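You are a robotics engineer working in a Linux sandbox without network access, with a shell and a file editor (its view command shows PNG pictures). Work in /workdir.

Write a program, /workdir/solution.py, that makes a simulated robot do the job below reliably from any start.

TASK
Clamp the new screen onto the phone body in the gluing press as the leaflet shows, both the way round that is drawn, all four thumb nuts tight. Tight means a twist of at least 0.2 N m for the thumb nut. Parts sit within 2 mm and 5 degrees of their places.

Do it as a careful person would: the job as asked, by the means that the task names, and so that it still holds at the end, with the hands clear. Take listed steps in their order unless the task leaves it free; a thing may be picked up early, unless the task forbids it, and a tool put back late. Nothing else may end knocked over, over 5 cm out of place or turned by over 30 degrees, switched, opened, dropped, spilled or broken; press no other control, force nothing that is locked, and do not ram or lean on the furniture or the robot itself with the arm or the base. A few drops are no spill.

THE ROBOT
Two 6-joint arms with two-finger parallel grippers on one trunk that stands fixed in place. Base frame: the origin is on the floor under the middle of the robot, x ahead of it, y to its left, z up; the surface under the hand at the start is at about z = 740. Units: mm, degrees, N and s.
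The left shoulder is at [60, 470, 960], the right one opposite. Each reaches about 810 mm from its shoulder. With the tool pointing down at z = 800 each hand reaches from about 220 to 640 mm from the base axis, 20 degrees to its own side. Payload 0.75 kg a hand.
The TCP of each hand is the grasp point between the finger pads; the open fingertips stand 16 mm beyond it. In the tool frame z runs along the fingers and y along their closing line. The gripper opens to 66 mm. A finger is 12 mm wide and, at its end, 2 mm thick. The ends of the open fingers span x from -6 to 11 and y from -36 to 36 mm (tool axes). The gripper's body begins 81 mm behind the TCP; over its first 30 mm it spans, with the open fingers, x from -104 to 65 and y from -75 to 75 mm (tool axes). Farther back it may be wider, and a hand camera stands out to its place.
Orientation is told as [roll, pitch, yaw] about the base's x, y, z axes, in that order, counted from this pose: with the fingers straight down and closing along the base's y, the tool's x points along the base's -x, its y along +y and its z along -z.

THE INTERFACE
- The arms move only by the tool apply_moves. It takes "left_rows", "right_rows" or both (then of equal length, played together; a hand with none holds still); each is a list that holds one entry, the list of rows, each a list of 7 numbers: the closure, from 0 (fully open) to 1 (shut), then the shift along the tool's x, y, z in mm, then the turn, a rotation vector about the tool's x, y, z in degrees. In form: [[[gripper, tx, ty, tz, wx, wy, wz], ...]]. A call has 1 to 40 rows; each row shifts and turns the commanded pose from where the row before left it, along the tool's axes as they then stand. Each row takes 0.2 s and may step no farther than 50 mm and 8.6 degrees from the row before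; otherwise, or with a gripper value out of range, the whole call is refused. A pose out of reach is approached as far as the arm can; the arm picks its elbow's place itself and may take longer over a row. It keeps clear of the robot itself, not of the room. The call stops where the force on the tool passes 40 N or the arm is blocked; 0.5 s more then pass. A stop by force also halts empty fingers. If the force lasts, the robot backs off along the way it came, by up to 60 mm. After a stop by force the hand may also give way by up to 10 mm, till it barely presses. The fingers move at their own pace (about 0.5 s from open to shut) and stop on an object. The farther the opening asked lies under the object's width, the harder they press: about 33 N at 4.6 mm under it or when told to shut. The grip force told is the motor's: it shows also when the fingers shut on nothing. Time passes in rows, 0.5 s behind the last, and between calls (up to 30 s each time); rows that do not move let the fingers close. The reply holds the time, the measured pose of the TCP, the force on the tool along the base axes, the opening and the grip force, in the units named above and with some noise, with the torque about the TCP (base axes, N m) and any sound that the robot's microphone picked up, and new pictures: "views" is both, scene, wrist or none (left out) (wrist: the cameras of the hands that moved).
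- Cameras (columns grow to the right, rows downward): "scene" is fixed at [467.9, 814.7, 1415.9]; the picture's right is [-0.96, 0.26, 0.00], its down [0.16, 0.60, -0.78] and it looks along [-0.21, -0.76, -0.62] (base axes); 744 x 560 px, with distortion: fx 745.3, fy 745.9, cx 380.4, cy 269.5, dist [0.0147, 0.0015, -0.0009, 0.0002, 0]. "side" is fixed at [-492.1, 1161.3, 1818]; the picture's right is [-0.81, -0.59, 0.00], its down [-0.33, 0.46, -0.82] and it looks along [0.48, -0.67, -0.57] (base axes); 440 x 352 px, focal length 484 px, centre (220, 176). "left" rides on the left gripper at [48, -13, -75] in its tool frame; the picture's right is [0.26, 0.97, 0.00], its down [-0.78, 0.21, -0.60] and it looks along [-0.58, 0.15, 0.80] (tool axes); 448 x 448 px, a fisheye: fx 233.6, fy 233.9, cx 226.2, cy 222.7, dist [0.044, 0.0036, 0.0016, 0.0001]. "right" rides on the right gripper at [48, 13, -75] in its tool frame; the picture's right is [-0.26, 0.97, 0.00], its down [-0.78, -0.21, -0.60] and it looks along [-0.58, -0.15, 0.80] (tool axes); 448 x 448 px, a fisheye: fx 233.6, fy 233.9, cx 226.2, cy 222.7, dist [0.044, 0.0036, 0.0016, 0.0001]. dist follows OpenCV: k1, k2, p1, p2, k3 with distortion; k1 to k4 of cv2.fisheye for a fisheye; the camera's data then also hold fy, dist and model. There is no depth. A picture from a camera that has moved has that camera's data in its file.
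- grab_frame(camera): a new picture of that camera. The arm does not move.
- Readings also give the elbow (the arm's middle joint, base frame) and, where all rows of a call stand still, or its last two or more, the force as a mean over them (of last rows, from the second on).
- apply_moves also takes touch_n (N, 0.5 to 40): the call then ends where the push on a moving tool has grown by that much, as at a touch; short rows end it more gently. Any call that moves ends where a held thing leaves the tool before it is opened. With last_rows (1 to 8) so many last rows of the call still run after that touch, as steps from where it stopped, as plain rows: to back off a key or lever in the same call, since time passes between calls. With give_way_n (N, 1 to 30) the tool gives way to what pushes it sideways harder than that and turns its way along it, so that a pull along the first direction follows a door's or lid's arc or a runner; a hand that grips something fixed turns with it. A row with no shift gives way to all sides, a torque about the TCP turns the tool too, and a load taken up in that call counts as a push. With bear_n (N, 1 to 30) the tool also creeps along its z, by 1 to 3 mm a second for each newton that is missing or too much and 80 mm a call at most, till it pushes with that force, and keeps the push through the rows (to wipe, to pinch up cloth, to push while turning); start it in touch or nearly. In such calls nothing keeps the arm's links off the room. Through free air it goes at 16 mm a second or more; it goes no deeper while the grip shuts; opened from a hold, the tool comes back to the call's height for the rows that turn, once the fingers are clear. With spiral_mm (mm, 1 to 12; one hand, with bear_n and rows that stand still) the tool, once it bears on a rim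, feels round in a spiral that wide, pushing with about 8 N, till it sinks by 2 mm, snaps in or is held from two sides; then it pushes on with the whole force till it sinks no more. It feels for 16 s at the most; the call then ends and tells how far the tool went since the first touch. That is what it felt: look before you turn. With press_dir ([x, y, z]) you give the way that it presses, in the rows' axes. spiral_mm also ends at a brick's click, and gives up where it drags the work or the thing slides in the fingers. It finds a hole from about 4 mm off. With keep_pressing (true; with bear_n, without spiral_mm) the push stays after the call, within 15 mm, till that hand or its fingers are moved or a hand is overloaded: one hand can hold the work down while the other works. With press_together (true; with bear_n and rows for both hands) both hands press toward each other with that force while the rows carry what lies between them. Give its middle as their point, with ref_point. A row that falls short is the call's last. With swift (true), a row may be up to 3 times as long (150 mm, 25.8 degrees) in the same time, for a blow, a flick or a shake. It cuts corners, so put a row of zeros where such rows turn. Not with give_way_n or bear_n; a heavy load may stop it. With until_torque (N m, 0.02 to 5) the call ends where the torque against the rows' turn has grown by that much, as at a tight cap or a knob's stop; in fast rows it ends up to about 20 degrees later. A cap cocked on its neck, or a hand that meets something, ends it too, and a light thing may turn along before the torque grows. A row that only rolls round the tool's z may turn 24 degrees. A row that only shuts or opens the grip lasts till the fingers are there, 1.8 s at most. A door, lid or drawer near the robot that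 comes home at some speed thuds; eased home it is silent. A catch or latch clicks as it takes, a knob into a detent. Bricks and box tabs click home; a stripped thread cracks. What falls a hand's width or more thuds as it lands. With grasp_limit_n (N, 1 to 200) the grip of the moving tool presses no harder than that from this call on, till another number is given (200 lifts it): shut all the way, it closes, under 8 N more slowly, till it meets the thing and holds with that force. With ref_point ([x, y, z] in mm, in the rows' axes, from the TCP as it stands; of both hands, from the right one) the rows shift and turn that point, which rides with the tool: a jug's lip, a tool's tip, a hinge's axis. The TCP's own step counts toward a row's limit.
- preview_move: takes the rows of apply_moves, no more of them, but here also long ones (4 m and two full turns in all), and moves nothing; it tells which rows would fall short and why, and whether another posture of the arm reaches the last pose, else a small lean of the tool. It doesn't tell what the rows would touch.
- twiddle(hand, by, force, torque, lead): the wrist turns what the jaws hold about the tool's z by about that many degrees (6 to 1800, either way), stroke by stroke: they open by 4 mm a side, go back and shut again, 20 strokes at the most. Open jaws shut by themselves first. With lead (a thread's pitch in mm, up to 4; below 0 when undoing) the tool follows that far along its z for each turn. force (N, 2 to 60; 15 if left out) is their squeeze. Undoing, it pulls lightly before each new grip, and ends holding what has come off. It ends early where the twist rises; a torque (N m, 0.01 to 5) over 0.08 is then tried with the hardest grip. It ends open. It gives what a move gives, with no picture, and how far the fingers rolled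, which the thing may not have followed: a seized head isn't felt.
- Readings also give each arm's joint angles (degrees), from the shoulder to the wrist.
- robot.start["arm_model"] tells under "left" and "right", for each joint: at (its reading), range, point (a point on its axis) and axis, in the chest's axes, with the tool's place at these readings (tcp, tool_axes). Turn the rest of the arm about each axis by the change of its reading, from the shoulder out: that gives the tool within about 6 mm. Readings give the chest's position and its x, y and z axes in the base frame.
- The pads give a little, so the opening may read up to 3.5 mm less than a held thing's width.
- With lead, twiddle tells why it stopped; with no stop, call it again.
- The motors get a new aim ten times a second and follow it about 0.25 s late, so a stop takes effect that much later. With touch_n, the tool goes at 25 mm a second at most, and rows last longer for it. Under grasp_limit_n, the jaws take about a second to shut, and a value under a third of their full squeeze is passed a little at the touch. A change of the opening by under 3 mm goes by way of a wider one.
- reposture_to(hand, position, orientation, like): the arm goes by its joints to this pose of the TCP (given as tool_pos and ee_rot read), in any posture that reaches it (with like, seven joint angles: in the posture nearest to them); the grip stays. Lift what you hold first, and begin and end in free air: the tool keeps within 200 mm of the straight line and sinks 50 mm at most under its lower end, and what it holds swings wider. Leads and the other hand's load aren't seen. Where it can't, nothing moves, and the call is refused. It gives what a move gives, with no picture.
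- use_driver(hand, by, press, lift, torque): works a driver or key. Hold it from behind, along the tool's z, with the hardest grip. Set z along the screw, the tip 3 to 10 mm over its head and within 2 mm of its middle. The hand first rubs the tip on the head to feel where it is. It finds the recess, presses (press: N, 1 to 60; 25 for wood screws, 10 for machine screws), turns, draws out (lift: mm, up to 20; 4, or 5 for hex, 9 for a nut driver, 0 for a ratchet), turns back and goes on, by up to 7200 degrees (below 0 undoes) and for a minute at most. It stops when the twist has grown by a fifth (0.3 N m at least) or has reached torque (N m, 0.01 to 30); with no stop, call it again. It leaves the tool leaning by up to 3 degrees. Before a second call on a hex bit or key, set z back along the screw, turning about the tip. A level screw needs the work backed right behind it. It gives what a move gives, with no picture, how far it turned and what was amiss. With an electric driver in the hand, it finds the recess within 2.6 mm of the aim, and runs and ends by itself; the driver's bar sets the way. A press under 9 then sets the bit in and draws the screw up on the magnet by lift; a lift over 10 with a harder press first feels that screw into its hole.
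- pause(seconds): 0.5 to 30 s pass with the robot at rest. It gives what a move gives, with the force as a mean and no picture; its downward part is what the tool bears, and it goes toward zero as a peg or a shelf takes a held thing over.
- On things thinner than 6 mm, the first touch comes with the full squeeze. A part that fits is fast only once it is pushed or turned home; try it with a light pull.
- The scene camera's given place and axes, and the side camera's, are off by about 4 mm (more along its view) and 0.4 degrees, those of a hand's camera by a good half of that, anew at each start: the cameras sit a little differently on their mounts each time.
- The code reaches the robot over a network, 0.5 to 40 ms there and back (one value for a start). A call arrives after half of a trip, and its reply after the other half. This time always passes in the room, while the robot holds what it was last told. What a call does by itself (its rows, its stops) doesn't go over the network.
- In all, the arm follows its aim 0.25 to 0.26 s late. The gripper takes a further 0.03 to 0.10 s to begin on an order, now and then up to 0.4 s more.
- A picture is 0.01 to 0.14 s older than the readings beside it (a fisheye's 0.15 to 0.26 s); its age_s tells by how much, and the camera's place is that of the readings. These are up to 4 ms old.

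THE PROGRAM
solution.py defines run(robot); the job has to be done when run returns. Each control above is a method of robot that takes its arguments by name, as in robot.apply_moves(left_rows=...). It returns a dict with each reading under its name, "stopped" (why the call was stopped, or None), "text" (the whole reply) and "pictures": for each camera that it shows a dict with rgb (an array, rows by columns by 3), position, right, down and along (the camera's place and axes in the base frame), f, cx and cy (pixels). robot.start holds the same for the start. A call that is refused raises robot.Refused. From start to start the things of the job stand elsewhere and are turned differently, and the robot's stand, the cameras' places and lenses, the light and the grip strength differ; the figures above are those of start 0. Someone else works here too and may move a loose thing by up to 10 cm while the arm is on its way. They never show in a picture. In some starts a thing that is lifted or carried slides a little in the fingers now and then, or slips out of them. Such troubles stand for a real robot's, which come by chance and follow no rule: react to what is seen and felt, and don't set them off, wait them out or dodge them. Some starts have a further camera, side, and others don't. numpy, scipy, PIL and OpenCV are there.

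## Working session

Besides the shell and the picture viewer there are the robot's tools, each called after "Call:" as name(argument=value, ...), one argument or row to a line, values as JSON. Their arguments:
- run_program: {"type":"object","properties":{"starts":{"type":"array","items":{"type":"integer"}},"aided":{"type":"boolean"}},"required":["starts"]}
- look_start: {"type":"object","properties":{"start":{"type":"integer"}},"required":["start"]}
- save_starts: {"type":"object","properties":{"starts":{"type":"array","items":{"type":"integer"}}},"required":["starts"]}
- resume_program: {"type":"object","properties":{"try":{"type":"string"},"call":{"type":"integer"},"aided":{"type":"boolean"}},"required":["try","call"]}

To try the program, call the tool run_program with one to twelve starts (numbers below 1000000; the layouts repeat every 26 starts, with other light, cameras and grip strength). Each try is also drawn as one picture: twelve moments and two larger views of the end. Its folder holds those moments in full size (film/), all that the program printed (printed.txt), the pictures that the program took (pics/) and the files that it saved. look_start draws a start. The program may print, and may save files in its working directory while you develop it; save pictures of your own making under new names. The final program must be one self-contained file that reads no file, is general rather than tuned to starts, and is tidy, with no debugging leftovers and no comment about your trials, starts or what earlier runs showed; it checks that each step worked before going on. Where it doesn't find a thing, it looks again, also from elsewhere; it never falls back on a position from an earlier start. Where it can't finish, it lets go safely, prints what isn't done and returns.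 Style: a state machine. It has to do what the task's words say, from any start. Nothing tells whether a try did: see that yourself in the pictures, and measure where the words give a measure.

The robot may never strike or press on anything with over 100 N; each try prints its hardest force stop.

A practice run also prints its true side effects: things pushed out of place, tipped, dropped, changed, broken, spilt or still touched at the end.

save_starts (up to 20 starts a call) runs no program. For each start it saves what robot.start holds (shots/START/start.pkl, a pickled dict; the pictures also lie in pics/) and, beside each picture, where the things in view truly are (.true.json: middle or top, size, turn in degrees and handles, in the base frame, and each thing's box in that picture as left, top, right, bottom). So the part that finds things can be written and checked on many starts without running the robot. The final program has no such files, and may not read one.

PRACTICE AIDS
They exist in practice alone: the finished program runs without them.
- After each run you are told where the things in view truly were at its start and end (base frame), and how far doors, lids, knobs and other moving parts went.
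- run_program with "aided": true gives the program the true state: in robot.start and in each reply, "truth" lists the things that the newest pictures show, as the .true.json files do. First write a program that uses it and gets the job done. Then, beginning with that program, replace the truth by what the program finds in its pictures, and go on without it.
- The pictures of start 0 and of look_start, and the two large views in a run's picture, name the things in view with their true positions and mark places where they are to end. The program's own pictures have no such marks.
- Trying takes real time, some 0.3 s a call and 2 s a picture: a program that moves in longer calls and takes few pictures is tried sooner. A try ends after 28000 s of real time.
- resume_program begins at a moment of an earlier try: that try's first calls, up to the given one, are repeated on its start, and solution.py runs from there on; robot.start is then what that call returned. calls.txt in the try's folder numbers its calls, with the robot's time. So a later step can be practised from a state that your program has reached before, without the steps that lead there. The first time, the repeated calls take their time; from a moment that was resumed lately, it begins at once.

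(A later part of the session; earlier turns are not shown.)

```bash
cd /workdir && cat src/f_find.py src/g_arm.py
```

```text
# ---------------------------------------------------------------- what is on the table

# Colours as lightness in per cent of the table's, and as the two tints less the table's.
TINTS = {
    "black": lambda L, a, b: L < 55,
    "brass": lambda L, a, b: (b > 34) & (a < -16) & (a > -75),
    "white": lambda L, a, b: (L > 108) & (np.abs(b + 2) < 13) & (a < -8) & (a > -28),
    "red": lambda L, a, b: (a < -60) & (b < 35),
    "orange": lambda L, a, b: (a < -55) & (b > 38),
    "green": lambda L, a, b: (a > 26) & (b > 12),
    "floor": lambda L, a, b: (L > 58) & (L < 112) & (a > -13) & (a < 8) & (b > -18) & (b < 7),
}
CELL, CORNER, CELLS = 2.0, np.array([100.0, -700.0]), (700, 450)
LEAFLET_SLOPE, WALL_DEPTH = np.tan(55 * DEG), 170.0
STAND_FRONT, STAND_TOP = 195.0, 825.0


def cells(points):
    """The column and row of each point in a map of the table."""
    return np.clip(np.round((points[..., :2] - CORNER) / CELL), 0, (CELLS[1] - 1, CELLS[0] - 1)).astype(np.int32)


@dataclass
class Find:
    """A thing seen in a picture: the guess that the fit began from, and how its colour fills and surrounds it."""
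    thing: Thing
    guess: np.ndarray
    doubt: np.ndarray
    fit: Fit
    inside: float
    around: float


class Bench:
    """The loose parts, the parts that are in the press, and the leaflets that stand behind them."""

    def __init__(self, world):
        self.world = world
        self.loose, self.placed = [], {}
        self.table_colour, self.calibrated = {}, {}
        self.paper, self.floor = np.zeros(CELLS, np.uint8), np.zeros(CELLS, np.uint8)

    @property
    def press(self):
        return self.world.pose["press"]

    def see(self, view):
        """Ready a picture for use: leave out the fingers, and measure its colours against the table's."""
        side = view.side
        if not self.calibrated.get(side) and view.opening > WIDE - 3:
            self.calibrated[side] = self.world.calibrate(view)
        view = view.without(inv(self.world.mount[side]), fingers(view.opening))
        if side not in self.table_colour:
            ground, usable, _ = self.ground(view, TABLE)
            colour = view.colour[usable & (np.abs(ground[..., 0] - 430) < 180)]
            green = (colour[:, 0] > 30) & (np.abs(colour[:, 1] - 18) < 12) & (np.abs(colour[:, 2] - 9) < 14)
            self.table_colour[side] = np.median(colour[green], axis=0)
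        L, a, b = self.table_colour[side]
        view.tints = 100 * view.colour[..., 0] / L, view.colour[..., 1] - a, view.colour[..., 2] - b
        return view

    def ground(self, view, z):
        """Where each pixel's ray meets this height, whether it does so steeply enough, and the area it covers."""
        camera = self.world.camera(view)
        rays = view.rays() @ camera[:3, :3].T
        steep, height = np.maximum(-rays[..., 2], 0.05), camera[2, 3] - z
        return (camera[:3, 3] + rays * (height / steep)[..., None], (view.free > 0) & (steep > 0.4),
                (height / view.lens["f"]) ** 2 / steep ** 3)

    def chart(self, view):
        """Enter leaflets and bare table in the map; gives the view without the leaflets."""
        ground, usable, area = self.ground(view, TABLE)
        spots = cells(ground)
        count, label = cv2.connectedComponents(grown((TINTS["white"](*view.tints) & usable).astype(np.uint8), 1))
        paper = np.zeros(CELLS, np.uint8)
        for k in np.flatnonzero(np.bincount(label.ravel(), (area * usable).ravel(), count)[1:] > 7000) + 1:
            sheet = (label == k) & usable
            if np.median(ground[sheet][:, 0]) > 520:
                cv2.fillConvexPoly(paper, cv2.convexHull(spots[sheet]), 1)
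        view = copy.copy(view)
        view.free = view.free & (1 - paper[spots[..., 1], spots[..., 0]])
        bare = spots[grown((TINTS["floor"](*view.tints) & usable).astype(np.uint8) & view.free, -1) > 0]
        self.floor[bare[:, 1], bare[:, 0]] = 1
        self.paper |= paper
        return view

    def backdrop(self):
        """The heights of the leaflets, and of the wall in the gap between them."""
        rows = np.flatnonzero(self.paper.any(1))
        if len(rows) < 20:
            return np.full(CELLS, TABLE - 5, np.float32)
        front = self.paper[rows].argmax(1)
        lines = [(np.percentile(front - k * rows, 15), k) for k in np.arange(-0.2, 0.2, 0.01)]
        start, k = max(lines, key=lambda line: (np.abs(front - line[0] - line[1] * rows - 1) < 3).sum())
        row, column = np.indices(CELLS)
        depth = CELL * (column - start - k * row)
        lane = np.clip(np.round(row + k * depth / CELL), 0, CELLS[0] - 1).astype(int)
        bare = self.floor.copy()
        for thing in self.loose:
            cv2.circle(bare, cells(thing.pose[:3, 3]).tolist(), 11, 1, -1)
        near = (depth > 16) & (depth < 50)
        gap = (np.bincount(lane[near], bare[near], CELLS[0]) > 4).astype(np.uint8)[:, None]
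        gap = grown(grown(grown(gap, 8), -24), 16)[lane, 0] & (depth < WALL_DEPTH)
        return np.where((depth > 0) & (gap == 0), TABLE + depth * LEAFLET_SLOPE, TABLE - 5).astype(np.float32)

    def heights(self, but=()):
        """A map of how high everything stands, with small margins; but lists loose things and places to leave out."""
        heights = grown(self.backdrop(), 3)
        heights[:, :cells(np.array([STAND_FRONT, 0]))[0]] = STAND_TOP
        standing = ([(PRESS, self.press)] + [(t.kind, self.press @ t.pose) for place, t in self.placed.items() if place not in but]
                    + [(t.kind, t.pose) for t in self.loose if t not in but])
        pieces = [carry(T, piece) for kind, T in standing for piece in kind.pieces]
        things = np.zeros(CELLS, np.float32)
        for piece in sorted(pieces, key=lambda piece: piece[:, 2].max()):
            cv2.fillConvexPoly(things, cv2.convexHull(cells(piece)), float(piece[:, 2].max()))
        return np.maximum(heights, things)

    @staticmethod
    def patch_match(view, kind, X):
        """How well the kind's colour fills its patch at this pose, and how far it runs on round the patch."""
        tinted, patch = TINTS[kind.tint](*view.tints), view.outline(X, kind.patch)
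        inside, around = grown(patch, -1) & view.free, (grown(patch, 5) - grown(patch, 2)) & view.free
        return (tinted[inside > 0].mean(), tinted[around > 0].mean()) if inside.any() and around.any() else (0.0, 0.0)

    def examine(self, view, kind, mark, reach, rest, fallen=False):
        """A find of a thing whose patch lies within reach of this point of the room; a fallen one may lie askew."""
        back = inv(self.world.camera(view))
        about = lambda R, point: pose(R, point - R @ kind.mark)
        gap = max(3, 300 / kind.radius) * DEG
        turns = np.arange(0, kind.period or gap, gap)
        X = view.search(kind, [back @ about(rz(a), mark) for a in turns], lattice(reach, 2.5))
        T = inv(back) @ X
        mark, R = carry(T, kind.mark), T[:3, :3]
        ray = (mark - inv(back)[:3, 3]) / (mark[2] - inv(back)[2, 3])
        level = [back @ about(R @ rz(a * gap), mark + ray * dz) for a in ((-0.7, 0, 0.7) if kind.period else (0,))
                 for dz in ((-5, 0, 5) if kind.small else (-14, -7, 0, 7, 14))]
        X = view.search(kind, level, lattice(3, 1.5))
        T, doubt, fit = self.weigh(view, kind, X, rest, 0.7)
        askew = []
        if kind.small and fit.share < (0.9 if np.linalg.norm(X[:3, 3]) < 220 else 0.65 * (kind is NUT or fallen)):
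            askew = [back @ about(turn(lean * DEG * axis) @ R, mark)
                     for axis in ring(1, 0, 12) for lean in ((43, 25) if kind is NUT else (15,))]
        elif fallen and not kind.small:
            askew = [X @ motion(np.array([0, 0, dz, roll * DEG, pitch * DEG, yaw * DEG])) for dz, roll, pitch, yaw
                     in itertools.product((-6, 0, 6), (-10, 0, 10), (-10, -5, 0, 5, 10), (-3, 0, 3))]
        if askew:
            other = self.weigh(view, kind, view.search(kind, askew, lattice(3 if kind.small else 6, 1.5)), rest, 10)
            if other[2].share > fit.share + 0.12 and (lean_of(inv(back) @ other[2].X) > 7 * DEG or not kind.small):
                T, doubt, fit = other
        inside, around = self.patch_match(view, kind, fit.X)
        trace(view, "find", kind, fit, inside - around)  # DEV
        merit = fit.share + inside - around - np.linalg.norm(fit.X[:3, 3]) / 1000
        return Find(Thing(kind, inv(back) @ fit.X, merit, fallen), T, doubt, fit, inside, around)

    def weigh(self, view, kind, X, rest, lean):
        """Fit a thing from this start, knowing only about how high it rests and how far it may lean."""
        T = self.world.camera(view) @ X
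        T[2, 3] = rest
        doubt = spread(15, 15, 0.2, 0.1, 0.1, 6) if kind is PRESS else spread(15, 15, 5, lean, lean, 6 if kind.period else 0.01)
        self.world.suppose("thing", T, doubt)
        X0, S, _ = self.world.expect(view, "thing")
        return T, doubt, view.fit(kind, X0, S, X, (4, 3, 2, 2) if lean < 1 or kind.small else (7, 5, 4, 3, 2, 2))

    def find(self, view, kind, raised=0):
        """The things of this kind that the view shows, the clearest first; fallen ones are sought raised by so much."""
        rest = kind.rest + raised
        ground, usable, area = self.ground(view, rest + kind.mark[2])
        count, label = cv2.connectedComponents((TINTS[kind.tint](*view.tints) & usable).astype(np.uint8))
        total, finds = np.bincount(label.ravel(), area.ravel(), count), []
        for k in np.flatnonzero((total[1:] > kind.area[0]) & (total[1:] < kind.area[1])) + 1:
            mark = np.average(ground[label == k], 0, area[label == k])
            if 180 < mark[0] < 800 and abs(mark[1]) < 600:
                find = self.examine(view, kind, mark, 18 if kind in (PAD, PLATE) else 5, rest, raised > 0)
                match = find.inside - find.around
                if find.fit.count > 20 and find.fit.share > 0.55 and match > 0.5 and find.fit.share + match > 1.3:
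                    finds.append(find)
        return sorted(finds, key=lambda find: -find.thing.merit)

    def locate(self, view, thing):
        """A find of a listed thing from close by, or None."""
        kind = thing.kind
        find = self.examine(view, kind, carry(thing.pose, kind.mark), 23, max(thing.pose[2, 3], kind.rest), thing.fallen)
        if find.fit.count > 30 and find.fit.share > 0.55 and (find.fit.share + find.inside > 1.35 or find.fit.share > 0.8):
            return find
        return next((find for find in self.find(view, kind) if apart(find.thing.pose, thing.pose) < 32), None)

    def adopt(self, view, slot, find):
        """Follow this find from now on."""
        self.world.suppose(slot, find.guess, find.doubt)
        self.world.absorb(view, slot, find.fit)

    def gather(self, view, kinds, raised=(0,)):
        """List the things that the view shows, if they rest on something; tells whether any was new."""
        known = len(self.loose)
        heights = self.heights(but=[thing for thing in self.loose if thing.kind in kinds])
        for kind, by in itertools.product(kinds, raised):
            for find in self.find(view, kind, by):
                (column, row), r = cells(find.thing.pose[:3, 3]), int(kind.radius / CELL)
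                around = heights[max(row - r, 0):row + r, max(column - r, 0):column + r]
                if heights[row, column] - 8 < find.thing.pose[2, 3] < (around.max() + 20 if by else np.inf):
                    self.enter(find.thing)
        return len(self.loose) > known

    def enter(self, thing):
        """List a loose part, unless it is listed from a better picture or lies in the press."""
        near = lambda T: apart(T, thing.pose) < 0.5 * thing.kind.radius + 22
        if any(t.kind is thing.kind and near(self.press @ t.pose) for t in self.placed.values()):
            return
        same = [t for t in self.loose if t.kind is thing.kind and near(t.pose)]
        thing.pose[2, 3] = max(thing.pose[2, 3], thing.kind.rest - 2)
        if all(t.merit < thing.merit for t in same):
            self.loose = [t for t in self.loose if t not in same] + [thing]

    def follow(self, view, slot, kind):
        """Look for a thing where it is expected, and take in what is seen."""
        X0, S, _ = self.world.expect(view, slot)
        reach = np.clip(3 * np.sqrt(S[0, 0] + S[1, 1]), 4, 18)
        swing = min(3 * np.sqrt(S[5, 5]), 8 * DEG) * (kind.period > 0)
        starts = [X0 @ pose(rz(a)) for a in np.linspace(-swing, swing, 1 + 2 * int(swing * kind.radius / 2))]
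        X = view.search(kind, starts if len(starts) > 1 else [X0], lattice(reach, 1.5, (-reach / 3, 0, reach / 3)))
        fit = view.fit(kind, X0, S, X, (4, 3, 2, 2))
        trace(view, "follow", kind, fit, motion_of(inv(X0) @ fit.X))  # DEV
        if fit.share < (0.38 if fit.count > 90 and slot == "press" else 0.55) or fit.count < 20:
            return False
        self.world.absorb(view, slot, fit)
        return True


# ---------------------------------------------------------------- moving an arm

def way(side, start, goal, n):
    """Poses on the straight way, easing in and out; the wrist rolls within its range."""
    roll = joints(side, start)[5], joints(side, goal)[5]
    for k in range(1, n + 1):
        s = k / n
        s = 0.3 * s + 0.7 * s * s * (3 - 2 * s)
        T = pose(turn_onto(start[:3, 2], unit(start[:3, 2] * (1 - s) + goal[:3, 2] * s)) @ start[:3, :3],
                 start[:3, 3] * (1 - s) + goal[:3, 3] * s)
        T = within_reach(side, T, REACH + 5)
        yield T @ pose(rz(roll[0] * (1 - s) + roll[1] * s - joints(side, T)[5]))


class Arm:
    """One arm.  Its joints sag and stick, so each command is led by what the joint has been seen to lag."""
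    SAG = np.array([0.0, -1.1, -0.3, 0.0, -0.1, 0.0]) * DEG
    STICK = np.array([0.16, 0.75, 0.35, 0.08, 0.08, 0.08]) * DEG
    CAUTION = np.array([0.5, 0.0, 4.0, 0.3, 0.3, 0.05]) / DEG

    def __init__(self, robot, side, world):
        self.robot, self.side, self.world = robot, side, world
        self.sag, self.stick = self.SAG, self.STICK.copy()
        self.closure = 0.0
        self.take(robot.start)
        self.command, self.in_step = self.read, False

    @property
    def tool(self):
        return self.world.true(self.side, self.read)

    @property
    def twist(self):
        """The torque (N m) against a clockwise roll of the tool."""
        return -np.dot(self.reply[self.side + "_moment"], self.read[:3, 2])

    def take(self, reply):
        self.reply = reply
        self.read = read_pose(self.side, reply)
        self.opening = reply[self.side + "_opening"]
        self.world.travel(self.side, self.read)

    def get_in_step(self):
        """In free air, make the commanded pose known again."""
        if not self.in_step:
            rpy = Rotation.from_matrix(self.command[:3, :3] @ DOWN).as_euler("xyz", degrees=True)
            with contextlib.suppress(self.robot.Refused):
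                self.take(self.robot.reposture_to(hand=self.side, position=self.command[:3, 3].tolist(),
                                                  orientation=rpy.tolist(), like=self.reply[self.side + "_joint angles"]))
                self.in_step = True

    def send(self, poses, look=False, **options):
        """Command these poses in turn; tells whether a torque ended the move."""
        rows, last, scale = [], self.command, 3 if options.get("swift") else 1
        for T in poses:
            step = motion_of(inv(last) @ T)
            n = int(max(np.linalg.norm(step[:3]) / 48, np.linalg.norm(step[3:]) / (8.4 * DEG)) / scale) + 1
            for k in range(1, n + 1):
                here = last @ motion(step * k / n)
                move = motion_of(inv(rows[-1][0] if rows else last) @ here)
                rows.append((here, [self.closure, *move[:3].tolist(), *(move[3:] / DEG).tolist()]))
            last = T
        for first in range(0, len(rows), 40):
            batch = rows[first:first + 40]
            views = "wrist" if look and first + 40 >= len(rows) else "none"
            try:
                self.take(self.robot.apply_moves(**{self.side + "_rows": [[row for _, row in batch]]}, views=views, **options))
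            except self.robot.Refused as refusal:
                raise Trouble(f"a move of the {self.side} arm was refused: {refusal}") from None
            self.command, stopped = batch[-1][0], self.reply["stopped"]
            if stopped or "out of reach" in self.reply["text"]:
                self.command, self.in_step = self.resting(), False
                note("   stopped", stopped or [l for l in self.reply["text"].split("\n") if "out of reach" in l])  # DEV
                if stopped and "torque grew" in stopped:
                    return True
                raise Trouble(f"the {self.side} arm was stopped: {stopped or 'out of reach'}")
        return False

    def resting(self):
        """The command under which the arm stays where it is."""
        return forward(self.side, joints(self.side, self.read) + self.sag)[0]

    def lag(self):
        return joints(self.side, self.command) - joints(self.side, self.read)

    def trace(self, poses, look=False, free=True, **options):
        """Pass through these poses, one a row; free tells that they end out of touch."""
        side = self.side
        first, lead = joints(side, self.read), self.lag()
        anchor, heading, commands = first.copy(), np.zeros(6), []
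        for T in poses:
            q = self.world.reading(side, T)
            moved = np.abs(q - anchor) > 0.15 * DEG
            heading[moved], anchor[moved] = np.sign(q - anchor)[moved], q[moved]
            lead = np.where(heading == 0, np.clip(lead, self.sag - self.stick, self.sag + self.stick),
                            self.sag + heading * self.stick)
            commands.append(forward(side, q + lead)[0])
        ended = self.send(commands + commands[-1:] * look, look, **options)
        if free and self.in_step:
            off = self.lag() - self.sag
            slid = (np.abs(q - first) > 1.2 * DEG) & (heading == np.sign(q - first))
            error = off - np.where(slid, heading * self.stick, np.clip(off, -self.stick, self.stick))
            error = np.clip(error, -DEG, DEG)
            self.sag = np.clip(self.sag + 0.4 * error, self.SAG - 2 * DEG, self.SAG + 2 * DEG)
            self.stick[1] = np.clip(self.stick[1] + 0.25 * error[1] * heading[1] * slid[1], 0.5 * DEG, 1.1 * DEG)
        return ended

    def move(self, *goals, speed=220.0, look=False, free=True):
        """Go by these poses at no more than speed (mm/s)."""
        start, poses = self.tool, []
        for goal in goals:
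            swing = np.linalg.norm(turn_vector(start[:3, :3].T @ goal[:3, :3]))
            swing = max(swing, np.abs(joints(self.side, goal) - joints(self.side, start))[5])
            n = int(1.35 * max(np.linalg.norm(goal[:3, 3] - start[:3, 3]) / (0.2 * speed), swing / (8 * DEG))) + 1
            poses += way(self.side, start, goal, n)
            start = goal
        self.trace(poses, look, free)

    def rise(self, height, **options):
        self.move(within_reach(self.side, shifted(self.tool, height * UP), REACH + 3), speed=80, **options)

    def miss(self, goal, point):
        """The shift of a point of the tool and the turn (mm, degrees; the room's axes) that are left to the goal."""
        tool = self.tool
        return np.r_[carry(goal, point) - carry(tool, point), turn_vector(goal[:3, :3] @ tool[:3, :3].T) / DEG]

    def leverage(self, point):
        """How each joint shifts a point of the tool and turns the tool, in the units of miss."""
        R, J = self.tool[:3, :3], forward(self.side, joints(self.side, self.read))[1]
        return np.vstack([R @ (J[:3] + np.cross(J[3:].T, point).T), R @ J[3:] / DEG])

    def step_joints(self, step):
        """Turn the joints by these small angles; those with none keep their command."""
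        q, old = joints(self.side, self.read), joints(self.side, self.command)
        sliding = q + step + self.sag + np.sign(step) * (self.stick - 0.05 * DEG)
        new = np.where(step > 0, np.maximum(old + 0.7 * step, sliding), np.minimum(old + 0.7 * step, sliding))
        new = np.where(step == 0, old, new)
        self.send([forward(self.side, (old + new) / 2)[0], forward(self.side, new)[0]])

    def aim(self, goal, point, across, lean=2.0, yaw=1.0, tries=4):
        """Correct till the shoulder alone, lowering the tool, would bring the point within these bounds of the goal."""
        bounds = np.array([across, across, 0.1, lean, lean, yaw])
        for attempt in range(tries + 1):
            J, miss = self.leverage(point), self.miss(goal, point)
            left = (miss - J[:, 1] * miss[2] / J[2, 1]) / bounds
            worst = max(np.hypot(*left[:2]), np.hypot(*left[3:5]), abs(left[5]))
            note("   aim", attempt, left * bounds, "height %.1f" % -miss[2])  # DEV
            if worst <= 1 or attempt == tries:
                return worst <= 1
            J = J / bounds[:, None]
            step = np.linalg.lstsq(np.vstack([J, np.diag(self.CAUTION)]), np.r_[miss / bounds, np.zeros(6)], rcond=None)[0]
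            step[np.linalg.norm(J[[0, 1, 3, 4, 5]], axis=0) * np.abs(step) < 0.25] = 0
            step[1] = 0
            self.step_joints(step * (0.7 if attempt else 0.9))

    def lower(self, goal, point, slack=0.7, push=7.0):
        """Lower the point to the goal's height by the shoulder; tells whether it got there before being held up.

        It is held up when the command has gone on by push (mm) without it.
        """
        pushed, left = 0.0, -self.miss(goal, point)[2]
        for _ in range(12):
            note("   lower: left %.1f pushed %.1f" % (left, pushed), self.miss(goal, point)[:2])  # DEV
            if left <= slack or pushed >= push:
                break
            step = np.clip(0.85 * left, 2.0 + pushed / 2, 4.0)
            self.step_joints(np.array([0, -step / self.leverage(point)[2, 1], 0, 0, 0, 0]))
            sank = left + self.miss(goal, point)[2]
            left, pushed = left - sank, 0.0 if sank > 0.6 * step else pushed + step - sank
        return left <= slack

    def feel(self, goal, point, slack):
        """While bearing down, circle the point ever wider round the goal till it sinks; tells whether it did."""
        J, start = self.leverage(point)[[0, 1, 5], 3:], self.miss(goal, point)
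        centre = np.r_[joints(self.side, self.command)[:3], (joints(self.side, self.read) + self.sag)[3:]]
        command = lambda *off: forward(self.side, centre + np.r_[0, 0, 0, np.linalg.solve(J, start[[0, 1, 5]] + off)])[0]
        for rows in np.arange(40).reshape(4, 10):
            self.send([command((1.5 + k / 8) * np.cos(k), (1.5 + k / 8) * np.sin(k), 1.3 * np.sin(0.57 * k)) for k in rows])
            height = self.miss(goal, point)[2]
            note("   feel", self.miss(goal, point))  # DEV
            if height > min(start[2] + 2.0, -slack):
                break
        self.send([command(0, 0, 0)])
        return self.miss(goal, point)[2] > min(start[2] + 1.5, -slack)

    def relax(self):
        """Stop pushing, so that the hand stays where it is when it lets go."""
        self.send([self.resting()])

    def jaws(self, opening, squeeze=200.0):
        """Open or shut to this width, pressing no harder than squeeze (N)."""
        self.closure = float(np.clip(1 - opening / WIDE, 0, 1))
        self.send([self.command], grasp_limit_n=squeeze)

    def view(self):
        """The hand camera's picture of the present moment."""
        if self.side not in self.reply["pictures"]:
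            self.take({**self.reply, "pictures": self.robot.grab_frame(camera=self.side)["pictures"]})
        return View(self.side, self.reply)
```

```bash
cd /workdir && cat src/h_plan.py; sed -n 1,270p src/i_job.py
```

```text
# ---------------------------------------------------------------- choosing grasps and ways

NEVER = 1000.0
NOTCH = 7.5 * DEG
LEANS = np.array([0, 7, -7, 14, -14, 21, -21, 27, -27, 33, -33, 39, -39, 45, -45]) * DEG


def slab(xs, ys, zs, gap=9):
    axes = [np.linspace(lo, hi, int((hi - lo) / gap) + 2) for lo, hi in (xs, ys)]
    return np.array(list(itertools.product(*axes, zs)))


def wireframe(pieces, gap):
    """Points along all the edges of convex pieces."""
    return np.vstack([Shape([piece], gap, 0).edges.point for piece in pieces] + list(pieces))


FINGER = np.vstack([wireframe(FINGER_PIECES[:1], 5), wireframe(FINGER_PIECES[1:], 12)])
PALM = np.vstack([slab((-22, 22), (-75, 75), (-78,)), slab((-104, 0), (-28, 28), (-81,)), slab((0, 68), (-32, 32), (-72,)),
                  slab((-125, 70), (-30, 30), (-125,), 30), slab((-30, 30), (-78, 78), (-120,), 25),
                  ring(55, -160, 12), ring(55, -200, 12)])


def hand_points(opening):
    return np.vstack([(FINGER + (0, opening / 2, 0)) * (1, s, 1) for s in (1, -1)] + [PALM])


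def gape(width):
    """How far the fingers open round a thing of this width."""
    return min(width + 13, WIDE)


def clearance(heights, poses, points):
    """For each pose, the least height of these points over the map."""
    p = points @ poses[:, :3, :3].transpose(0, 2, 1) + poses[:, None, :3, 3]
    spots = cells(p)
    return (p[..., 2] - heights[spots[..., 1], spots[..., 0]]).min(1)


@functools.lru_cache(None)
def grasps(kind):
    """The tool's pose in the thing's frame for each grip and lean, and the widths."""
    low, high = kind.band
    poses = []
    for (x, y, yaw, *_), lean in itertools.product(kind.grips, LEANS):
        depth = ((high - low) / 2 - 5 * abs(np.sin(lean))) / np.cos(lean)
        R = rz(yaw * DEG) @ ry(lean) @ DOWN
        poses.append(pose(R, (x, y, (low + high) / 2) - R @ (TIP - (1.5 * (kind is NUT), 0, depth))))
    return np.array(poses), np.repeat([grip[3] for grip in kind.grips], len(LEANS))


class Planner:
    """Judges tool poses against the arms' reach, a map of heights, and the poses where an arm came to grief."""

    def __init__(self, world, heights, mishaps):
        self.world, self.mishaps = world, mishaps
        self.tight, self.roomy = grown(heights, 1), grown(heights, 4)

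    def cost(self, side, poses, widths, floor):
        """What speaks against each of these tool poses: lean, wrist roll, stretch and lack of room."""
        cost = np.full(len(poses), np.inf)
        q = joints(side, poses) - self.world.error[side][:6]
        far = stretch(side, poses)
        able = (far < REACH) & (np.abs(q[:, 3]) < 100 * DEG) & (np.abs(q[:, 5]) < 165 * DEG) & (np.abs(q[:, 4] - 70 * DEG) < 48 * DEG)
        for width in np.unique(widths[able]):
            k = np.flatnonzero(able & (widths == width))
            points = hand_points(gape(width))
            tight, roomy = (clearance(np.where(h > floor + 1, h, 0), poses[k], points) for h in (self.tight, self.roomy))
            cost[k] = np.where(tight < 1, np.inf, (lean_of(poses[k]) / (20 * DEG)) ** 2 + (q[k, 5] / (200 * DEG)) ** 2
                               + np.clip((far[k] - REACH + 12) / 12, 0, 1) ** 2 + 1.5 * np.clip(1 - roomy / 10, 0, 1))
        for T in self.mishaps[side]:
            cost += 2 * ((np.hypot(*(poses[:, :2, 3] - T[:2, 3]).T) < 25) & (np.abs(poses[:, :3, :3] - T[:3, :3]).max((1, 2)) < 0.35))
        return cost + np.clip((q[:, 2] - 128 * DEG) / (5 * DEG), 0, None)

    def floor(self, kind, T):
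        """The height of what a thing at T rests on."""
        low, (column, row) = carry(T, kind.corners)[:, 2].min(), cells(T[:3, 3])
        return self.tight[row, column] if low < self.tight[row, column] < low + 8 else low

    def reaches(self, kind, T):
        """The cost of the tool's pose in each grasp of a thing at T, for each arm."""
        poses, widths = grasps(kind)
        return np.array([self.cost(side, T @ poses, widths, self.floor(kind, T)) for side in HANDS])

    def takes(self, kind, T):
        """The cost of each grasp for picking up a thing at T."""
        return self.reaches(kind, T) + np.repeat([grip[4] for grip in kind.grips], len(LEANS))

    def puts(self, kind, T):
        """The cost of each grasp for setting a thing down at T, turned as suits best."""
        if kind.period:
            return np.min([self.reaches(kind, T @ A) for A in kind.alike()], axis=0)
        costs = self.reaches(kind, T).reshape(2, -1, len(LEANS))
        cramped = 8 / np.maximum(np.isfinite(costs).sum(1), 1) * (kind is NUT)
        return np.tile(costs.min(1) + cramped, len(kind.grips))

    def best_hold(self, side, kind, T, hold, width):
        """The tool pose that sets a held thing down at T, and its cost."""
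        poses = np.array([T @ A @ inv(hold) for A in kind.alike()])
        cost = self.cost(side, poses, np.full(len(poses), width), self.floor(kind, T))
        return poses[cost.argmin()], cost.min()

    def stroke(self, side, T, hold):
        """The longest run of tool poses that turns a nut at T clockwise, each a notch on from the last."""
        poses = np.array([T @ pose(rz(-a)) @ inv(hold) for a in np.arange(0, 2 * np.pi - 0.01, NOTCH)])
        able = np.isfinite(self.cost(side, poses, np.full(len(poses), NUT_WIDTH), TABLE + 47))
        able, poses = (np.roll(v, -joints(side, poses)[:, 5].argmin(), 0) for v in (able, poses))
        runs = [list(run) for ok, run in itertools.groupby(range(len(poses)), able.__getitem__) if ok]
        return poses[max(runs, key=len, default=[])]

    def best_stroke(self, T, at_work):
        """The arm and hold that turn a nut at T farthest for their lean, and that stroke; the arm at work is preferred."""
        holds = [inv(grasp) for grasp in grasps(NUT)[0][:len(LEANS)]]
        return max(((side, hold, self.stroke(side, T, hold)) for side in HANDS for hold in holds),
                   key=lambda way: (len(way[2]) - 1) * (1.2 if way[0] == at_work else 1) / (1 + (lean_of(way[1]) / (25 * DEG)) ** 2))

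    def route(self, side, start, goal, points):
        """Poses that lead up, across and down to the goal with these points of the tool in the clear."""
        for z in np.arange(min(start[2, 3], goal[2, 3]), 1000, 6):
            a, b = (within_reach(side, shifted(T, max(0, z - T[2, 3]) * UP), REACH + 3) for T in (start, goal))
            if clearance(self.roomy, np.array([a, *way(side, a, b, 24)]), points).min() > 12:
                break
        return [T for T, end in ((a, start), (b, goal)) if T[2, 3] > end[2, 3] + 1] + [goal]


# ---------------------------------------------------------------- the job

@dataclass
class Plan:
    """One carry: a thing, the arm and grasp for it, and a place in the press or a spot to take it anew from."""
    cost: float
    thing: Thing
    side: str
    grasp: np.ndarray
    width: float
    place: Thing = None
    spot: np.ndarray = None


class Job:
    """A state machine: each state is a method that returns the next."""
    PARK = {"left": hand_at(280, 380, 960), "right": hand_at(280, -380, 960)}
    RELAY_COST = 6.0
    PATIENCE = 12                   # setbacks in a row before giving up
    SNUG, TIGHT, AIMED = 0.1, 0.25, 0.35    # twists of a nut (N m): run down, tight with a margin, and aimed for

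    def __init__(self, robot):
        self.world = World()
        self.bench = Bench(self.world)
        self.arms = {side: Arm(robot, side, self.world) for side in HANDS}
        self.arm = self.plan = self.hold = self.lost = self.nut = None
        self.parked, self.mishaps, self.shelves = set(), {side: [] for side in HANDS}, []
        self.snug, self.tight, self.tightenings = [], [], 0
        self.press_known, self.surveys, self.setbacks = False, 0, 0

    def run(self):
        state = self.begin
        while state:
            snapshot(self, state)  # DEV
            try:
                state = state()
            except Trouble as trouble:
                note("TROUBLE", trouble, show=True)  # DEV
                self.setbacks += 1
                state = self.recover if self.setbacks < self.PATIENCE + 4 else None
        for step in STEPS:
            left = [place for place in step if place not in (self.tight if place.kind is NUT else self.bench.placed)]
            if left:
                print(f"Not done: {len(left)} x {left[0].kind.name}")

    # ------------------------------------------------------------ helpers

    def open_places(self):
        return next((left for step in STEPS for left in [[p for p in step if p not in self.bench.placed]] if left), [])

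    def planner(self, *but):
        return Planner(self.world, self.bench.heights(but), self.mishaps)

    def travel(self, goal, look=False):
        """Go to a pose over everything that is in the way."""
        arm, points = self.arm, hand_points(max(self.arm.opening, WIDE * (1 - self.arm.closure)))
        if self.hold is not None:
            points = np.vstack([points, carry(self.hold, wireframe(self.plan.thing.kind.pieces, 10))])
        self.parked.discard(arm.side)
        arm.move(*self.planner().route(arm.side, arm.tool, within_reach(arm.side, goal, REACH + 3), points), look=look)
        arm.get_in_step()

    def use(self, side):
        """Work with this arm from now on; the other keeps out of its way."""
        for other in HANDS:
            if other != side and other not in self.parked:
                self.arm = self.arms[other]
                self.arm.closure = 0.0
                self.travel(self.PARK[other])
                self.parked.add(other)
        self.arm = self.arms.get(side, self.arm)

    def see(self):
        return self.bench.see(self.arm.view())

    def see_press(self, view, placing=None):
        """Take in where the press stands; placing is a place whose part was just put in."""
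        bench = self.bench
        if self.press_known:
            placed = list(bench.placed.values())
            if placing and placing.kind is PLATE:
                placed.append(placing)
            glass = next((t.pose for t in placed if t.kind is PLATE), None)
            if self.hold is not None and self.plan.thing.kind is PLATE:
                glass = inv(bench.press) @ self.arm.tool @ self.hold
            if bench.follow(view, "press", assembly(placed, glass)):
                return True
        found = bench.find(view, PRESS)
        if found and found[0].fit.share > 0.7 and found[0].fit.count > 110:
            bench.adopt(view, "press", found[0])
            self.press_known = True
            return True
        return False

    def gripping(self, width):
        return abs(self.arm.opening - width + 1) < 4.5

    def clamped(self, lying):
        """A thing's pose in the tool's frame once the fingers have centred it from where it lay."""
        off = motion_of(lying @ self.plan.grasp)
        return motion(off * (1, 0, 1, 0.5, 1, 0)) @ inv(self.plan.grasp)

    def see_hold(self):
        """Take in how the thing sits in the fingers, where it may have slid; gives the view without it."""
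        view = self.see()
        kind, back = self.plan.thing.kind, inv(self.world.mount[self.arm.side])
        if not self.gripping(self.plan.width):
            raise Trouble(f"the {kind.name} is not in the fingers")
        view.either_way = kind is WASHER
        model, roll = (washer_in_shade, 12) if kind is WASHER else (kind, 1)
        X0, A = back @ self.hold, adjoint(inv(self.hold) @ pose(p=TIP))
        swung = lambda a, b: X0 @ motion(A @ (0, 0, 0, a * DEG, b * DEG, 0))
        fit = view.fit(model, X0, A @ spread(2, 0.5, 1.5, roll / 2, 3, 0.7) @ A.T,
                       view.search(model, [X0], lattice(4.5, 1.5, (-3, 0, 3))), (4, 3, 2, 2))
        if fit.share < 0.7:
            pitches = np.arange(-18, 19, 6 if kind.small else 2)
            starts = [swung(a, b) for a in ((0, -roll, roll) if kind is WASHER else (0,)) for b in pitches]
            slid = view.fit(model, X0, A @ spread(5, 0.5, 3, roll / 2, 10, 0.7) @ A.T,
                            view.search(model, starts, lattice(7.5, 1.5, (-3, 0, 3))), (4, 3, 2, 2))
            fit = slid if slid.share > fit.share + 0.1 else fit
        trace(view, "hold", kind, fit, motion_of(inv(X0) @ fit.X))  # DEV
        if fit.share > 0.45:
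            self.hold = inv(back) @ fit.X
        view.either_way = False
        return view.without(back @ self.hold, kind.patch if kind is PLATE else kind.pieces)

    # ------------------------------------------------------------ finding and choosing

    def begin(self):
        for side, arm in self.arms.items():
            self.bench.calibrated[side] = self.world.calibrate(arm.view())
            arm.get_in_step()
        return self.survey

    def survey(self):
        """Look over the table with both hands' cameras, from other places each time."""
        bench = self.bench
        self.surveys += 1
        if self.surveys > 3:
            return self.finish
        dx, dy = ((0, 0), (30, 50), (-30, -50))[self.surveys - 1]
        bench.loose = []
        for side, stands in (("left", ((-70, 0, 12), (-130, 190, 5), (-50, 190, 15))),
                             ("right", ((-70, -70, 15), (-140, -220, 5), (-30, -270, 20)))):
            self.use(side)
            self.arm.closure = 0.0
            for x, y, lean in stands:
                x0, y0 = bench.press[:2, 3] if self.press_known else (480, 60)
                self.travel(hand_at(x0 + x + dx, y0 + y + dy, 915, lean), look=True)
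                view = self.see()
                self.see_press(view)
                bench.gather(bench.chart(view), PARTS)
        wanted = [place.kind for step in STEPS for place in step if place not in bench.placed]
        ranked = sorted(bench.loose, key=lambda thing: -thing.merit)
        bench.loose = [thing for kind in PARTS for thing in [t for t in ranked if t.kind is kind][:wanted.count(kind)]]
        note("loose", [(t.kind.name[-5:], t.pose[:3, 3].round().tolist(), round(float(t.merit), 1)) for t in bench.loose])  # DEV
        return self.choose if self.press_known else self.survey

    def spots(self, kind):
        """Where a thing may be set down to be taken anew: on the plate or where it lay, or on a free stand."""
        if not kind.small:
            return [T @ A for shelf, T in self.shelves if shelf is PAD and kind is not PLATE for A in PAD.alike()]
        beds = [t.pose @ pose(p=(0, 0, 8)) for t in self.bench.loose if t.kind is PLATE]
        beds += [T for shelf, T in self.shelves if shelf is PLATE]
        turns = np.arange(12 if kind.period else 1) * 30 * DEG
        spots = [T @ pose(rz(a), (x, 0, 0)) for T in beds[:1] for x in (-72, 72) for a in turns]
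        return [T for T in spots if all(apart(T, t.pose) > 45 for t in self.bench.loose if t.kind.small)]

    def best_plan(self, first=None):
        """Share out the step's things among its places; gives the carry of first, or else the cheapest."""
        places, planner = self.open_places(), self.planner()
        kind = places[0].kind
        poses, widths = grasps(kind)
        things = [thing for thing in self.bench.loose if thing.kind is kind]
        takes = [self.planner(thing).takes(kind, thing.pose) for thing in things]
        puts = [2 * planner.puts(kind, self.bench.press @ place.pose) for place in places]
        spots = [(T, planner.puts(kind, T) + self.RELAY_COST, planner.takes(kind, T)) for T in self.spots(kind)]

        def carry_of(i, j):
            ways = [(takes[i] + puts[j], places[j], None)]
            ways += [(takes[i] + down + (up + puts[j]).min(), None, T) for T, down, up in spots]
            costs, place, spot = min(ways, key=lambda way: way[0].min())
            arm, k = np.unravel_index(costs.argmin(), costs.shape)
            return Plan(min(costs.min(), NEVER), things[i], HANDS[arm], poses[k], widths[k], place, spot)

        table = [[carry_of(i, j) for j in range(len(places))] for i in range(len(things))]
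        costs = [[plan.cost - 2 * NEVER * (plan.thing is first) for plan in row] for row in table]
        plan = min((table[i][j] for i, j in zip(*linear_sum_assignment(costs))), key=lambda p: (p.thing is not first, p.cost))
        note("plan", kind.name, plan.thing.pose[:3, 3], plan.side, "cost %.1f lean %.0f width %.0f" % (plan.cost, lean_of(plan.grasp) / DEG, plan.width), "place" if plan.place else "spot", (plan.place.pose if plan.place else plan.spot)[:2, 3])  # DEV
        return plan

    def choose(self):
        """Pick what comes next: a nut to run down, a part to fetch, or a nut to tighten, crosswise."""
        if self.setbacks >= self.PATIENCE:
            return self.finish
        places, nuts = self.open_places(), [STEPS[-1][k] for k in (0, 2, 1, 3)]
        self.nut = next((nut for nut in nuts if nut in self.bench.placed and nut not in self.snug), None)
        if self.nut:
            return self.screw
        if not places:
            self.nut = next((nut for nut in np.roll(nuts, -self.tightenings) if nut not in self.tight), None)
            return self.tighten if self.nut else self.finish
        if not any(thing.kind is places[0].kind for thing in self.bench.loose):
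            return self.survey
        self.plan = self.best_plan()
        return self.approach if self.plan.cost < NEVER else self.survey

    # ------------------------------------------------------------ carrying a part

    def approach(self):
        """Look at the thing from just above, and plan anew with what is seen."""
        plan, bench = self.plan, self.bench
        thing = plan.thing
        self.use(plan.side)
        self.arm.closure = 0.0
        self.travel(shifted(thing.pose @ plan.grasp, 50 * UP), look=True)
        view = self.see()
        find = bench.locate(view, thing)
        if not find:
            bench.loose.remove(thing)
            self.lost = thing
            return self.seek
        bench.adopt(view, "thing", find)
        note("   found off by", self.world.pose["thing"][:3, 3] - thing.pose[:3, 3], "lean %.0f" % (lean_of(self.world.pose["thing"]) / DEG))  # DEV
        if not thing.kind.period:
            self.world.respin("thing", yaw_of(thing.pose) - yaw_of(self.world.pose["thing"]))
        thing.pose = self.world.pose["thing"]
        self.plan = self.best_plan(thing)
        if self.plan.cost >= NEVER:
            raise Trouble(f"the {thing.kind.name} is out of reach")
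        if self.plan.side == plan.side:
            return self.grasp
        self.mishaps[plan.side].append(thing.pose @ plan.grasp)
        return self.approach

    def grasp(self):
        """Come down round the thing, close on it and lift it."""
        plan, arm, world = self.plan, self.arm, self.world
        thing, kind = plan.thing, plan.thing.kind
        goal = lambda: world.pose["thing"] @ plan.grasp
        arm.closure = 1 - gape(plan.width) / WIDE
        above = shifted(goal(), (kind.band[1] - kind.band[0] + 12) * UP)
        if np.linalg.norm(turn_vector(above[:3, :3].T @ arm.tool[:3, :3])) > 20 * DEG:
            self.travel(above, look=True)
        else:
            arm.move(above, look=True)
        if not self.bench.follow(self.see(), "thing", kind):
            raise Trouble(f"the {kind.name} is not where it was")
        thing.pose = world.pose["thing"]
        self.come_round(goal())
        lying, height = inv(arm.tool) @ thing.pose, arm.tool[2, 3]
        arm.jaws(0, kind.squeeze)
        note("   gripped", arm.opening, motion_of(plan.grasp @ lying) / [1, 1, 1, DEG, DEG, DEG])  # DEV
        if not self.gripping(plan.width):
            raise Trouble(f"the fingers missed the {kind.name}")
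        self.hold = self.clamped(lying)
        self.bench.loose.remove(thing)
        arm.rise(28, look=True)
        if arm.tool[2, 3] < height + 8:
            self.hold = None
            raise Trouble(f"the {kind.name} does not come up")
        self.see_hold()
        if not kind.small and not thing.fallen:
            self.shelves.append((kind, thing.pose))
        return self.insert if plan.place else self.lay_down

    def come_round(self, goal):
        """Bring the open fingers down to a grasp."""
```

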